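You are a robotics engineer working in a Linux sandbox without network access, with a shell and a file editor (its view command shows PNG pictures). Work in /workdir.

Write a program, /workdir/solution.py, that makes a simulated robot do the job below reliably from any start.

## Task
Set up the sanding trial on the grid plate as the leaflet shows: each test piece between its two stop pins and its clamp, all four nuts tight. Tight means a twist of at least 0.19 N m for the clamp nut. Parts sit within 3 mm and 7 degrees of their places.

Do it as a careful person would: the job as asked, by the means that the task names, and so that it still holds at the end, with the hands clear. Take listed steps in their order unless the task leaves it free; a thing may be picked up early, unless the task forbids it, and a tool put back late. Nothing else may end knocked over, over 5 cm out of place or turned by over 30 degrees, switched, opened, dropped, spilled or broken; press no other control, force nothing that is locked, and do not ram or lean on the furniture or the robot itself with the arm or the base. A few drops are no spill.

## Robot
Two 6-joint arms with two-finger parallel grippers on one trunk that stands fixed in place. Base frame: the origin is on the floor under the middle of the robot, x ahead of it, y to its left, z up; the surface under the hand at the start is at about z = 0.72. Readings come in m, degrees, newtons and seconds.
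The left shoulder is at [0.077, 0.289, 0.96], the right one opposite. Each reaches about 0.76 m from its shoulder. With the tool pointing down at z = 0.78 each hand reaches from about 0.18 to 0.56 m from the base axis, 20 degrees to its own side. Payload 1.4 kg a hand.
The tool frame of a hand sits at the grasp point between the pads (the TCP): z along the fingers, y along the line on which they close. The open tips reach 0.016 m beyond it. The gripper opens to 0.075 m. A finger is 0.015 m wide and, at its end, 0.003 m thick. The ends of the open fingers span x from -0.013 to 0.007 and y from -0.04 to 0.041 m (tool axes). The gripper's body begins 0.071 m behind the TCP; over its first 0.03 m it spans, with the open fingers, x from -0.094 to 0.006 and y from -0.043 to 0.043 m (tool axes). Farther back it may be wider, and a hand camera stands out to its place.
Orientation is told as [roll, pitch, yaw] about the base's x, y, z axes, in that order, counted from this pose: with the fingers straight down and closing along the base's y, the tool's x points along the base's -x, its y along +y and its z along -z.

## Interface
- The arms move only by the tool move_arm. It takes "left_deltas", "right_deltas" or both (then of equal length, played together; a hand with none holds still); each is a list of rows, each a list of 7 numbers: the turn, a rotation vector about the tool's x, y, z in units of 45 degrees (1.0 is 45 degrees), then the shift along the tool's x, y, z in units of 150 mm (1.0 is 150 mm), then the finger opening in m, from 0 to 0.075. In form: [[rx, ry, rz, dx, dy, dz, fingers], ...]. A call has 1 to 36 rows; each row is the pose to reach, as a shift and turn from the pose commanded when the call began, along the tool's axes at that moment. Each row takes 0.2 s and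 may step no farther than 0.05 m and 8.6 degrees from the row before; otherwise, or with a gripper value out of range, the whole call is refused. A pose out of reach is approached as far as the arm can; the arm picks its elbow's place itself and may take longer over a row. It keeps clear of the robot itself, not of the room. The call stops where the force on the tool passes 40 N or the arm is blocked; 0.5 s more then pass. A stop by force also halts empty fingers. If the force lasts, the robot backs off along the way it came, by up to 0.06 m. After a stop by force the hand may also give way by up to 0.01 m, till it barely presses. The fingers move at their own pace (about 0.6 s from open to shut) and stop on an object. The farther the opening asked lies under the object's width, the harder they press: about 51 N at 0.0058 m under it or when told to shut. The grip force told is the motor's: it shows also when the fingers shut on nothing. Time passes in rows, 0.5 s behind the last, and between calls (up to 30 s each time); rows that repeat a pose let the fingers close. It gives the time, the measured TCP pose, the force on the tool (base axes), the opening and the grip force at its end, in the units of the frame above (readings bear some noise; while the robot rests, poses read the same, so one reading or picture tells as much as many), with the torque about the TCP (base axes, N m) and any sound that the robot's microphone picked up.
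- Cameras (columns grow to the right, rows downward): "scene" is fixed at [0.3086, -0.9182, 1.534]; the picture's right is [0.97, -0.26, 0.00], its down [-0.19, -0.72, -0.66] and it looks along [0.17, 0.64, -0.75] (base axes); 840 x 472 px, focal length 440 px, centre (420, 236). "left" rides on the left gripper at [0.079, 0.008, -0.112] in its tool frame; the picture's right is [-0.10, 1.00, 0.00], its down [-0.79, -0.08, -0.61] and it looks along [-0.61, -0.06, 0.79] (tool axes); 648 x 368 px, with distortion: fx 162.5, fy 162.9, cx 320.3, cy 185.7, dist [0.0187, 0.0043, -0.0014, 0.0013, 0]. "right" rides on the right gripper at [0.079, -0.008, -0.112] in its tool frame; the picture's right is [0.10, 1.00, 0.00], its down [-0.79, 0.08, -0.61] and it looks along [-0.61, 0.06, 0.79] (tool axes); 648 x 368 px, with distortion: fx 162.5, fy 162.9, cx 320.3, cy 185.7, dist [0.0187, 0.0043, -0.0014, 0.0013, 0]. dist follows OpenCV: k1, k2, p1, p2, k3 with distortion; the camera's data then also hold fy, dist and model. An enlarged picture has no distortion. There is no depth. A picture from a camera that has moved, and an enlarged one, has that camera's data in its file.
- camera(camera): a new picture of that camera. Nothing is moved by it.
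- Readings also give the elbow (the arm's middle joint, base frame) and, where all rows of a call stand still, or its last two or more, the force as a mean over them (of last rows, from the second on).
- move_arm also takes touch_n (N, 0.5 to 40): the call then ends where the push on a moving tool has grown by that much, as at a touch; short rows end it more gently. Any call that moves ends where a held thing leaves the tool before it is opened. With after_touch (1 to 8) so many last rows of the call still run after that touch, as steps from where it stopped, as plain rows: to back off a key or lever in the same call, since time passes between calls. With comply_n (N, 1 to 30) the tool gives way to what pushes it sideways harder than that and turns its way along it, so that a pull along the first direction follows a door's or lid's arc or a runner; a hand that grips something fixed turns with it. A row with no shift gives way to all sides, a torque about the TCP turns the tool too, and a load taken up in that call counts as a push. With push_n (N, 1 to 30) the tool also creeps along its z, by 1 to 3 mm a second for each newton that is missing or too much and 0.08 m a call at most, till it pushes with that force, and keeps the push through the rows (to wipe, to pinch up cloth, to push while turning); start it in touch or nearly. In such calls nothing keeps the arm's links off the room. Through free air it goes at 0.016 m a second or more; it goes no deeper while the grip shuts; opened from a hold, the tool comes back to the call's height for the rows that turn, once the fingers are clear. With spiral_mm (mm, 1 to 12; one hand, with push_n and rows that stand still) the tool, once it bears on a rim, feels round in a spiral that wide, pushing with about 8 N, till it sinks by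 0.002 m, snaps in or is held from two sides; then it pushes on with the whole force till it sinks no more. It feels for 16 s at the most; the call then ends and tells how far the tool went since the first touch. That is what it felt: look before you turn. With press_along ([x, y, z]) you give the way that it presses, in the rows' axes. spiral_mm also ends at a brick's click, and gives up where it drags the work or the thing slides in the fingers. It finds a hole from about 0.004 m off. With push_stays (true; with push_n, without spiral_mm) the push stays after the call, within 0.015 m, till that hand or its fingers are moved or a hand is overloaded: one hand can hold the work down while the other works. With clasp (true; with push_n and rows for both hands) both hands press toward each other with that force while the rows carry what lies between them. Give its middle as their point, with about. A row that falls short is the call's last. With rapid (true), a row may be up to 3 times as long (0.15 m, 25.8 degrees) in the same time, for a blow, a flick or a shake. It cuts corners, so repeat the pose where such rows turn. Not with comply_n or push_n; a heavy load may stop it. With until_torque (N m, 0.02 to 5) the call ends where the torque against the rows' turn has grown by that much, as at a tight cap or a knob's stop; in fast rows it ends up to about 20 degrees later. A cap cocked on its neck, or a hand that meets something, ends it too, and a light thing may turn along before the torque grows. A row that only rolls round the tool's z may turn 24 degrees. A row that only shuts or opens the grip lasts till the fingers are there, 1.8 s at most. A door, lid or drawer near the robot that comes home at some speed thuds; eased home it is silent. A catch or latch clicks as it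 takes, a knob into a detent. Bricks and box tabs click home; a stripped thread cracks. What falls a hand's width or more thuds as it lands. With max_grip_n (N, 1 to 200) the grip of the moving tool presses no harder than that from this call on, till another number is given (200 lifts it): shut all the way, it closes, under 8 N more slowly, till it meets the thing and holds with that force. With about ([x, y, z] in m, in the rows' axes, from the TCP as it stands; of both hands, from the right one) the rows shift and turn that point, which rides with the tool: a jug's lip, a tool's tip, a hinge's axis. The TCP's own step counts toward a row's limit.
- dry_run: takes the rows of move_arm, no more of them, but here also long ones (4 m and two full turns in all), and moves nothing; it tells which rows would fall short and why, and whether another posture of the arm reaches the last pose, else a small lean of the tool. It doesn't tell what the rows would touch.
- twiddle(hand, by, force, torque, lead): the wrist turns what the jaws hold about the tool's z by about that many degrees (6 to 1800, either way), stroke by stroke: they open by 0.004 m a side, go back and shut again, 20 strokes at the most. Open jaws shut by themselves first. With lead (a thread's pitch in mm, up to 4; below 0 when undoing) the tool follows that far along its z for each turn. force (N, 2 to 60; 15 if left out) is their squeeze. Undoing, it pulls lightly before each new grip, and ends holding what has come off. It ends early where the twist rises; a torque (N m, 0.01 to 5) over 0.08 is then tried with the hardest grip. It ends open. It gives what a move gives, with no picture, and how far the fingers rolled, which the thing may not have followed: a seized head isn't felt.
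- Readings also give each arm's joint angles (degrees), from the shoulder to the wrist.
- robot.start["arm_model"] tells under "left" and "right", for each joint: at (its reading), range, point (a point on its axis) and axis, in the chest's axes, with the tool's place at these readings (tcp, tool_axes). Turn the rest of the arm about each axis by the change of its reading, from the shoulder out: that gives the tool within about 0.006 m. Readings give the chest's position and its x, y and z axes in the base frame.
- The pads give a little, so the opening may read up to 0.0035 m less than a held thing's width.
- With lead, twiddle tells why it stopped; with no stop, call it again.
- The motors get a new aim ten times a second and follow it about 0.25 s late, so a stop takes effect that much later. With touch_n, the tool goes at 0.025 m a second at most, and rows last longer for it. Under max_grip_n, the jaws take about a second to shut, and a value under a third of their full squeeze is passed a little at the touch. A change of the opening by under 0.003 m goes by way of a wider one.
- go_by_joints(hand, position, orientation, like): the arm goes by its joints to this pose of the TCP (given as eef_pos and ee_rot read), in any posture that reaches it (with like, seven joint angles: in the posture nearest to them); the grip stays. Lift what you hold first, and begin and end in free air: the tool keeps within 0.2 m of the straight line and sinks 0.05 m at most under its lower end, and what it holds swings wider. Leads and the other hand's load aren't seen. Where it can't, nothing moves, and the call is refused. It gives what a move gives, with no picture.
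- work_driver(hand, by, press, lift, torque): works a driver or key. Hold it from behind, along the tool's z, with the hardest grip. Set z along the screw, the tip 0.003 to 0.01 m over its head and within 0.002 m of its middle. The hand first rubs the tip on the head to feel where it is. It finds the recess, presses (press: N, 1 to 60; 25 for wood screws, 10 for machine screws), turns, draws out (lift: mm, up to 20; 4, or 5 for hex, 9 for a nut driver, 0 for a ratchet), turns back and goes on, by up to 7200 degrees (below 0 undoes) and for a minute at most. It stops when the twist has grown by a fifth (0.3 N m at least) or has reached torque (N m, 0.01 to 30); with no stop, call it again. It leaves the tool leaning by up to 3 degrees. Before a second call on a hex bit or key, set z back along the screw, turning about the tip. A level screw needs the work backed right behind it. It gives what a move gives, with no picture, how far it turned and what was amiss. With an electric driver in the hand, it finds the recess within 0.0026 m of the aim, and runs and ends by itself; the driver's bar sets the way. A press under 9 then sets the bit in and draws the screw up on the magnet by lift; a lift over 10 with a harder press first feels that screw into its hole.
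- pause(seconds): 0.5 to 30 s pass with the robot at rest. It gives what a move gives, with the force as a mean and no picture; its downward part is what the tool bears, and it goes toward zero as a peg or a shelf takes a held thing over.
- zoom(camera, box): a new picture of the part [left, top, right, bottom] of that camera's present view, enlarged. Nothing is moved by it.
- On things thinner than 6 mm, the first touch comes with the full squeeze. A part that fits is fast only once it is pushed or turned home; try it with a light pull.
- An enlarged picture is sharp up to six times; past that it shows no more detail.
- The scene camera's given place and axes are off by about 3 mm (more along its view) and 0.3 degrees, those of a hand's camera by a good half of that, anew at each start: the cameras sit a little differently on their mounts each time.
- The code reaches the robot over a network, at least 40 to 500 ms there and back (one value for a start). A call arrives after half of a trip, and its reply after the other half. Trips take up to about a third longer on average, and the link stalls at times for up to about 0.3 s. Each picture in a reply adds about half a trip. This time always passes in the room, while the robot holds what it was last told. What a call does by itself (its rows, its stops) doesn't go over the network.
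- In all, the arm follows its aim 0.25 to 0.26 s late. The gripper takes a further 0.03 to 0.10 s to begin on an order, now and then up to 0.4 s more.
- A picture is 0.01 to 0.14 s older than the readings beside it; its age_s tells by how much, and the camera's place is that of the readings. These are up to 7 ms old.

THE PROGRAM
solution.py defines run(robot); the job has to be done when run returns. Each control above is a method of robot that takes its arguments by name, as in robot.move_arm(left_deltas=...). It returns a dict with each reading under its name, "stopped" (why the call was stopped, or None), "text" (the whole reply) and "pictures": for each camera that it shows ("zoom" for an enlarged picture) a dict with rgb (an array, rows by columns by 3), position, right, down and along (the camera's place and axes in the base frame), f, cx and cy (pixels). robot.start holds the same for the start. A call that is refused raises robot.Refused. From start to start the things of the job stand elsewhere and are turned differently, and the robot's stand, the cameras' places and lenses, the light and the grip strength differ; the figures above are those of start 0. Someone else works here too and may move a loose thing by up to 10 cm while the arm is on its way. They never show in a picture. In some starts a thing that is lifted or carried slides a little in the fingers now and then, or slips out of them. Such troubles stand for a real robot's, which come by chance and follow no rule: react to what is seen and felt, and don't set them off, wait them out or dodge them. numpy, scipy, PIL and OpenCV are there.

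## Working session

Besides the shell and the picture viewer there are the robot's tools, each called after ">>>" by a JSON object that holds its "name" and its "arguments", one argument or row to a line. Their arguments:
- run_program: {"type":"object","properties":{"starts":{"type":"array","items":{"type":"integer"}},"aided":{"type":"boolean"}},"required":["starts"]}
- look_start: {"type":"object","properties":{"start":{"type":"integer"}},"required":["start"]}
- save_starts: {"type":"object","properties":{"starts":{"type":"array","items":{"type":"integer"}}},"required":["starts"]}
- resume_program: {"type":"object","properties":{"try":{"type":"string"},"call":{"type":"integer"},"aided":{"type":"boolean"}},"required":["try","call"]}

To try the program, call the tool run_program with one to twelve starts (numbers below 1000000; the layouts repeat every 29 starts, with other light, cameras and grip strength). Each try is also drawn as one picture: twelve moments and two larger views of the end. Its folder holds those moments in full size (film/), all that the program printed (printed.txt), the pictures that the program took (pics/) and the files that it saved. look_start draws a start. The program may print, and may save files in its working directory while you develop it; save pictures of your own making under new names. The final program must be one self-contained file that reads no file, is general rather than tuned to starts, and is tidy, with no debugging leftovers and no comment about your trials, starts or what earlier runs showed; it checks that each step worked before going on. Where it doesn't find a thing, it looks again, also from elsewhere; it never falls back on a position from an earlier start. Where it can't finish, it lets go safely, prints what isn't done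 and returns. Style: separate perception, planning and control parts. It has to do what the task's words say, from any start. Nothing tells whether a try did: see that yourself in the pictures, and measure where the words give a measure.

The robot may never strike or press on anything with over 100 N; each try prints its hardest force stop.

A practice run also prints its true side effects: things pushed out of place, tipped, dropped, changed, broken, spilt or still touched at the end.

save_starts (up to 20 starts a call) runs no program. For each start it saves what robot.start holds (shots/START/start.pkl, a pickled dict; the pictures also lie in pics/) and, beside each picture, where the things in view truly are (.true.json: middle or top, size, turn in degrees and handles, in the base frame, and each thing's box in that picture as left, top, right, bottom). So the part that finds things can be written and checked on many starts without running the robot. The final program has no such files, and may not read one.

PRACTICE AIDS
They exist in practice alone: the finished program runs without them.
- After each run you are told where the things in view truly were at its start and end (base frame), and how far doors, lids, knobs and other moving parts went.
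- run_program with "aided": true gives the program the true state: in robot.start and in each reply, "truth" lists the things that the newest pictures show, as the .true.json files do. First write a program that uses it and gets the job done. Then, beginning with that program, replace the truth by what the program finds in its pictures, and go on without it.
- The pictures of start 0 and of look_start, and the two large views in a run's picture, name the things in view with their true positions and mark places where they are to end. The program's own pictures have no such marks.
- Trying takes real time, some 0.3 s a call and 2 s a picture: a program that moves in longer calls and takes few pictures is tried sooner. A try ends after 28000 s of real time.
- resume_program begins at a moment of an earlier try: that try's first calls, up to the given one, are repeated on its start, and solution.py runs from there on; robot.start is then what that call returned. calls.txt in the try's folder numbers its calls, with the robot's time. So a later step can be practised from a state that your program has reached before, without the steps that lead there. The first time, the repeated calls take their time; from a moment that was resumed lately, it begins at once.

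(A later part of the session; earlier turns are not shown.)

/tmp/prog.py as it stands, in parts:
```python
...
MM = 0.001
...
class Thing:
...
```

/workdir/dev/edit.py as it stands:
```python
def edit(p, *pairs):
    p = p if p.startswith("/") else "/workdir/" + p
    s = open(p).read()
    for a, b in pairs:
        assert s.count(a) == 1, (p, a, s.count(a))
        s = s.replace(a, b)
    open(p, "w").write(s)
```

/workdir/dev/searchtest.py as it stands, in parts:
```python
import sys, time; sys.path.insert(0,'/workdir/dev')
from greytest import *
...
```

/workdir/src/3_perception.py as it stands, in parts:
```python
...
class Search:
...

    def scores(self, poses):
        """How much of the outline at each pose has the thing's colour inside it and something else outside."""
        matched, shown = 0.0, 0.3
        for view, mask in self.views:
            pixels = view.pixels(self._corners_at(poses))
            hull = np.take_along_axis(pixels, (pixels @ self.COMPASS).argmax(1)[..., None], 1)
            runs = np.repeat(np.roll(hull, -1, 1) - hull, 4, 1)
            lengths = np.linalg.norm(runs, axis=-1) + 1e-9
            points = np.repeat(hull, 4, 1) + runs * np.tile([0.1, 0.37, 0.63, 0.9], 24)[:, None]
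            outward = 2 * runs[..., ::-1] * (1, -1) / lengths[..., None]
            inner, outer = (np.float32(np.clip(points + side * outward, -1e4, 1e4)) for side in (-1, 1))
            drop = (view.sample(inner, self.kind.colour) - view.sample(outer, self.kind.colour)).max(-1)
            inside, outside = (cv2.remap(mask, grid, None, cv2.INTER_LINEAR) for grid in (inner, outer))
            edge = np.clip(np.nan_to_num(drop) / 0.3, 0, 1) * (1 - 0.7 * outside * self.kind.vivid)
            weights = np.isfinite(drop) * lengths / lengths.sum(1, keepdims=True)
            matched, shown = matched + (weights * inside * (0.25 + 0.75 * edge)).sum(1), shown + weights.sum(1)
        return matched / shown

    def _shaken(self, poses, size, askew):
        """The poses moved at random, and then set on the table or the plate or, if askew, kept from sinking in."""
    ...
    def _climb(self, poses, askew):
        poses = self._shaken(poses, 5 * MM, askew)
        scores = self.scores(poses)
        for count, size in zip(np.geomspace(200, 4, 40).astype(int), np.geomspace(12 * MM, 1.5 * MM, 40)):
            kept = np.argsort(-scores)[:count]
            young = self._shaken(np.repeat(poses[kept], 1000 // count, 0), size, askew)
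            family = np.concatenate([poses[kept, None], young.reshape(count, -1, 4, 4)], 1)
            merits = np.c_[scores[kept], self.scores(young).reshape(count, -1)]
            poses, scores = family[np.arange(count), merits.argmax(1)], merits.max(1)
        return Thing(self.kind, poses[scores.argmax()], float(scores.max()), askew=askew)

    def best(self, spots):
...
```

View /workdir/pics/show.png

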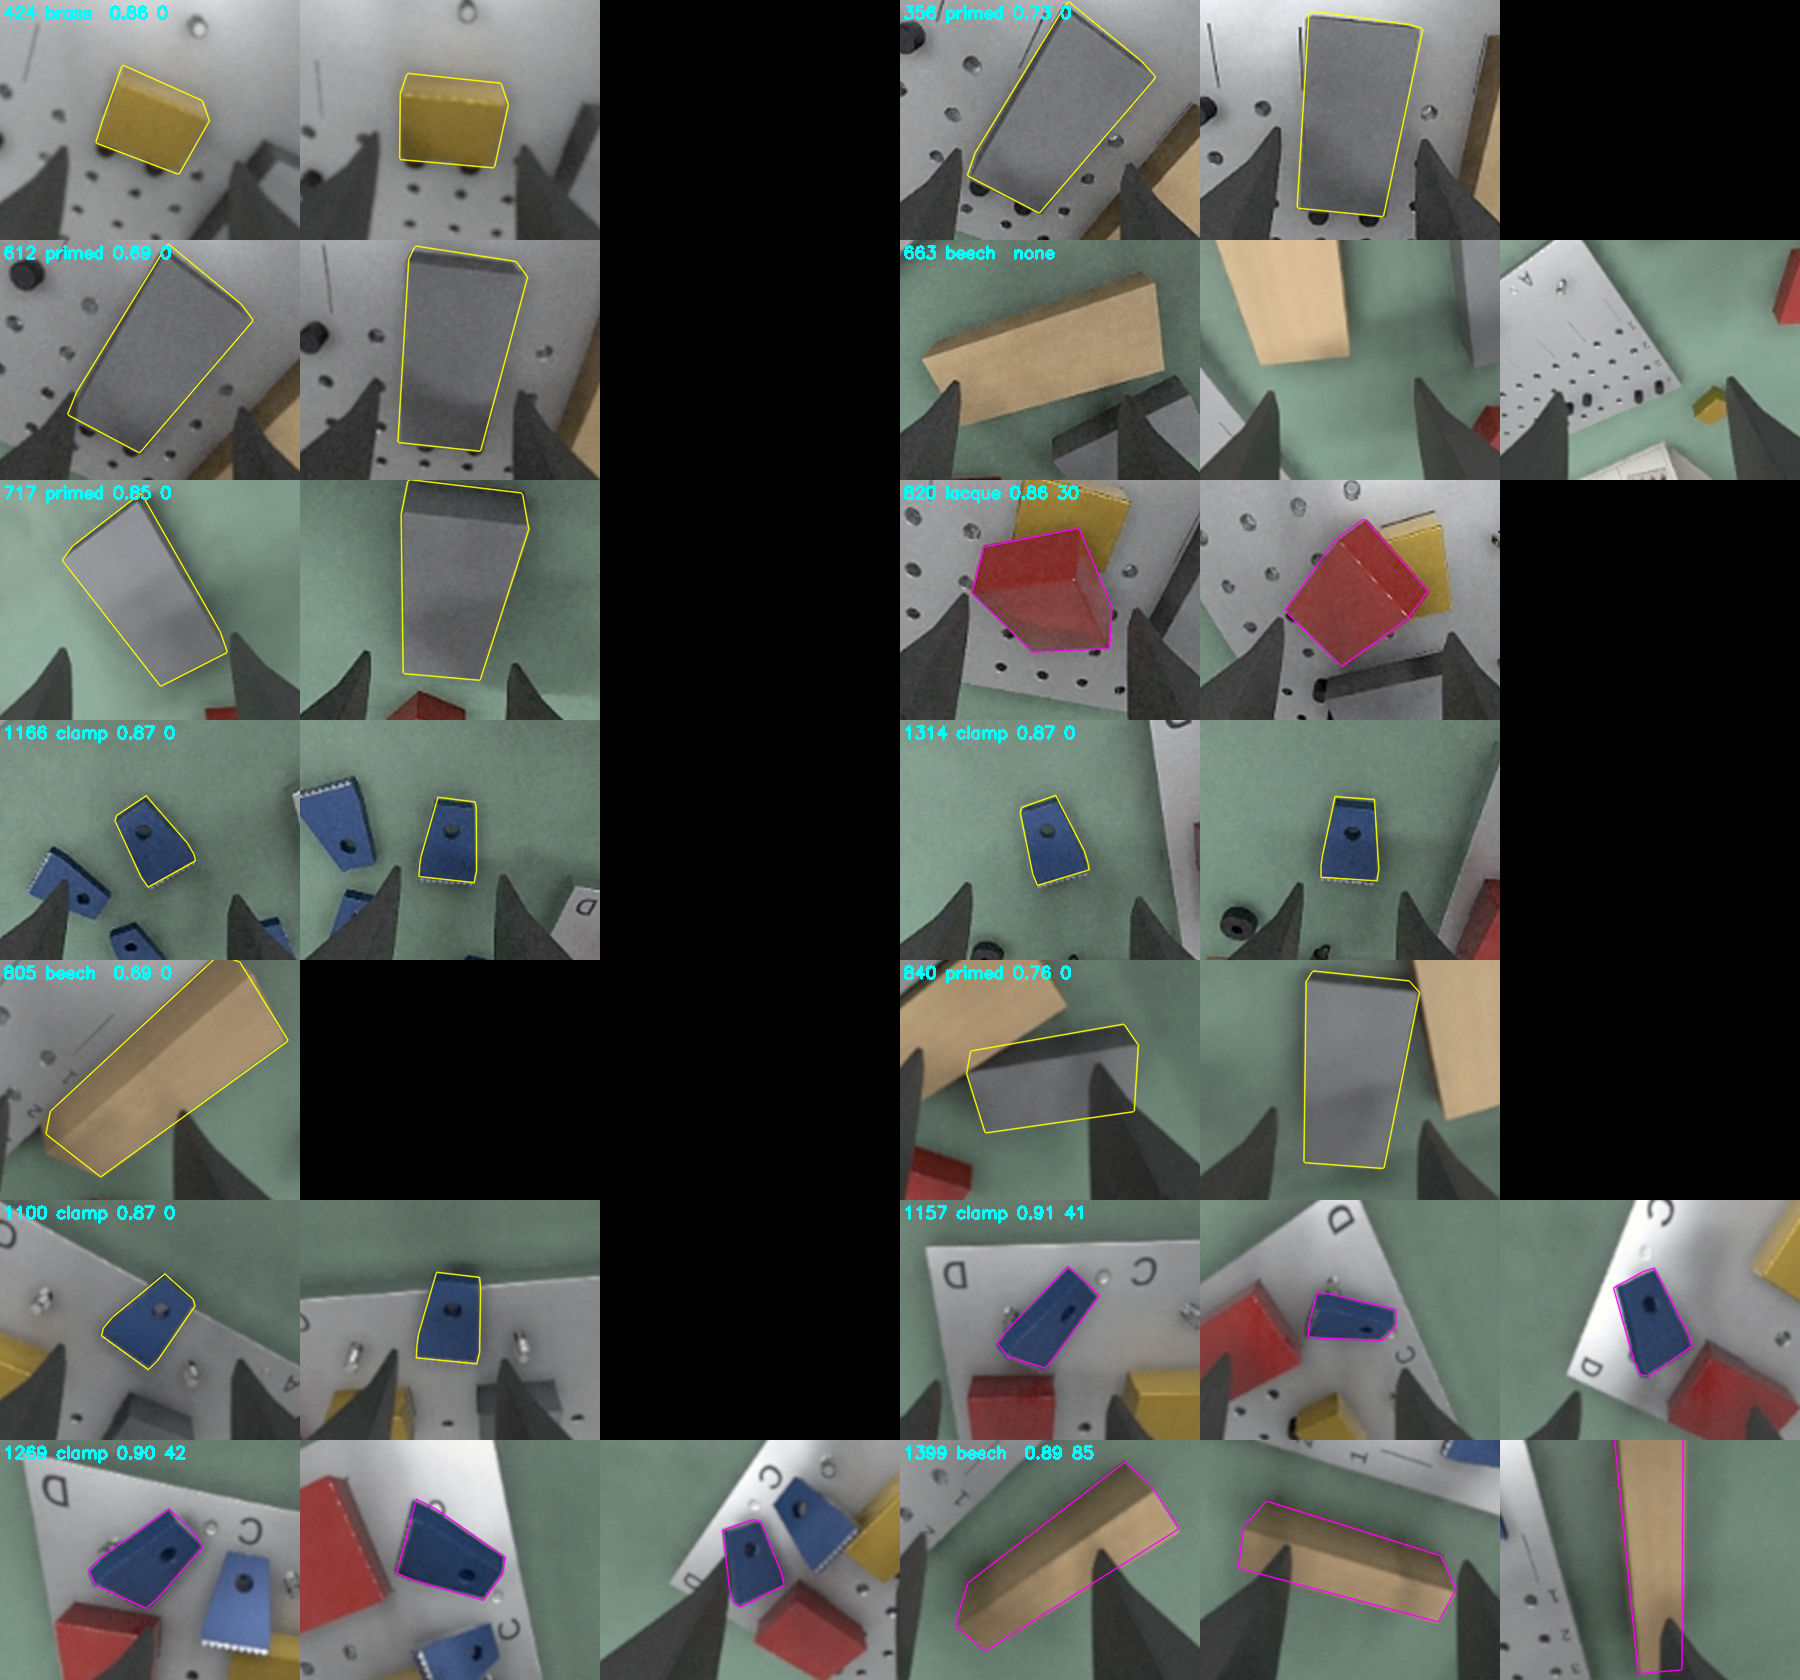

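```bash
cd /workdir && cat > /tmp/e3.py <<'EOF'
import sys; sys.path.insert(0,'/workdir/dev')
from edit import edit
edit('src/3_perception.py',
 ('''    def scores(self, poses):
        """How much of the outline at each pose has the thing's colour inside it and something else outside."""
''', '''    def scores(self, poses, gap=2.0):
        """How much of the outline at each pose has the thing's colour a gap of pixels inside, and another outside."""
'''),
 ("outward = 2 * runs", "outward = gap * runs"),
 ('''            kept = np.argsort(-scores)[:count]
            young = self._shaken(np.repeat(poses[kept], 1000 // count, 0), size, askew)
            family = np.concatenate([poses[kept, None], young.reshape(count, -1, 4, 4)], 1)
            merits = np.c_[scores[kept], self.scores(young).reshape(count, -1)]
            poses, scores = family[np.arange(count), merits.argmax(1)], merits.max(1)
        return Thing(self.kind, poses[scores.argmax()], float(scores.max()), askew=askew)
''', '''            poses = poses[np.argsort(-scores)[:count]]
            young = self._shaken(np.repeat(poses, 1000 // count, 0), size, askew)
            family = np.concatenate([poses[:, None], young.reshape(count, -1, 4, 4)], 1)
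            merits = self.scores(family.reshape(-1, 4, 4), np.clip(size / (3 * MM), 1, 2.5)).reshape(count, -1)
            poses, scores = family[np.arange(count), merits.argmax(1)], merits.max(1)
        best = poses[scores.argmax()]
        return Thing(self.kind, best, float(self.scores(best[None])[0]), askew=askew)
'''),
)
EOF
python3 /tmp/e3.py; grep -h -A9 'DROP stop pin\|DROP nut' runs/033_start0/dbg.txt | grep 'truth' | grep -v "'tilt': 0}" | sed 's/  */ /g' | cut -c1-120 | head -20; OMP_NUM_THREADS=1 python3 dev/searchtest.py 033_start0:50,104,178,261,360,430,579,1381,1571,1689,1758 033_start9:1989,2100,2159
```

```text
#104 127s truth [106.9 89.42 17.15] {'size': [0.013, 0.013, 0.028], 'yaw': 3.0, 'tilt': 91}
#178 226s truth [170.17 114.42 1.79] {'size': [0.013, 0.013, 0.028], 'yaw': 60.0, 'tilt': 90}
#178 226s truth [ 78.65 -352.55 22.31] {'size': [0.013, 0.013, 0.028], 'yaw': 2.0, 'tilt': 90}
#261 329s truth [169.15 116.77 1.2 ] {'size': [0.013, 0.013, 0.028], 'yaw': 60.0, 'tilt': 90}
#344 442s truth [169.8 115.52 1.22] {'size': [0.013, 0.013, 0.028], 'yaw': 60.0, 'tilt': 90}
#344 442s truth [ 135.47 -216.51 1.94] {'size': [0.013, 0.013, 0.028], 'yaw': -113.0, 'tilt': 90}
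#360 458s truth [169.8 115.52 1.22] {'size': [0.013, 0.013, 0.028], 'yaw': 60.0, 'tilt': 90}
#360 458s truth [ 135.47 -216.51 1.94] {'size': [0.013, 0.013, 0.028], 'yaw': -113.0, 'tilt': 90}
#430 528s truth [169.55 116.19 0.52] {'size': [0.013, 0.013, 0.028], 'yaw': 60.0, 'tilt': 90}
#430 528s truth [ 135.64 -215.88 1.2 ] {'size': [0.013, 0.013, 0.028], 'yaw': -113.0, 'tilt': 90}
#579 758s truth [168.26 115.64 2.02] {'size': [0.013, 0.013, 0.028], 'yaw': 60.0, 'tilt': 90}
#579 758s truth [ 135.67 -215.49 1.69] {'size': [0.013, 0.013, 0.028], 'yaw': -113.0, 'tilt': 90}
#579 758s truth [ 48.25 -290.74 -0.14] {'size': [0.013, 0.013, 0.028], 'yaw': -116.0, 'tilt': 90}
#50 0s    search stop pin [  92. -235.   -2.] 180 0.6 [  85. -234.    9.] 14 0.87
       033_start0 50 2 views 4.6 s askew
#104 0s    search stop pin [ 98. 112.   6.] 90 0.85 [ 98. 112.   6.] 85 0.85
       033_start0 104 2 views 4.7 s resting
#178 0s    search stop pin [  90. -343.  -10.] 90 0.52 [  85. -330.   11.] 99 0.82
       033_start0 178 2 views 5.0 s askew
#261 0s    search stop pin [  93. -217.   -2.] 180 0.85 [  79. -215.   18.] 7 0.91
       033_start0 261 3 views 7.0 s resting
#360 0s    search stop pin [ 136. -194.  -10.] 90 0.72 [ 126. -353.    9.] 16 0.87
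       033_start0 360 2 views 5.4 s askew
#430 0s    search stop pin [ 117. -242.   -2.] 180 0.81 [ 104. -238.   17.] 7 0.86
       033_start0 430 2 views 6.2 s resting
#579 0s    search stop pin [159. 139. -10.] 90 0.86 [277.  10.  33.] 59 0.85
       033_start0 579 3 views 9.2 s resting
#1381 0s    search nut [-153. -406.   -8.] 0 0.88 [-153. -406.   -7.] 5 0.9
       033_start0 1381 3 views 7.2 s resting
#1571 0s    search nut [   1. -239.   -8.] 180 0.87 [  -1. -236.   -4.] 120 0.87
       033_start0 1571 2 views 4.2 s resting
#1689 0s    search nut [ -95. -425.   -8.] 0 0.87 [ -96. -426.   -6.] 49 0.87
       033_start0 1689 2 views 4.1 s resting
#1758 0s    search nut [   2. -238.   -8.] 0 0.87 [   3. -239.   -5.] 149 0.87
       033_start0 1758 2 views 4.2 s resting
#1989 0s    search nut [-149. -397.   -8.] 0 0.89 [-150. -396.   -7.] 13 0.9
       033_start9 1989 3 views 6.6 s resting
#2100 0s    search nut [ -15. -417.   -8.] 0 0.9 [ -15. -417.   -8.] 4 0.9
       033_start9 2100 3 views 7.0 s resting
#2159 0s    search nut [-218. -254.   -4.] 90 0.63 [-216. -255.   -5.] 71 0.66
       033_start9 2159 3 views 7.2 s resting
```

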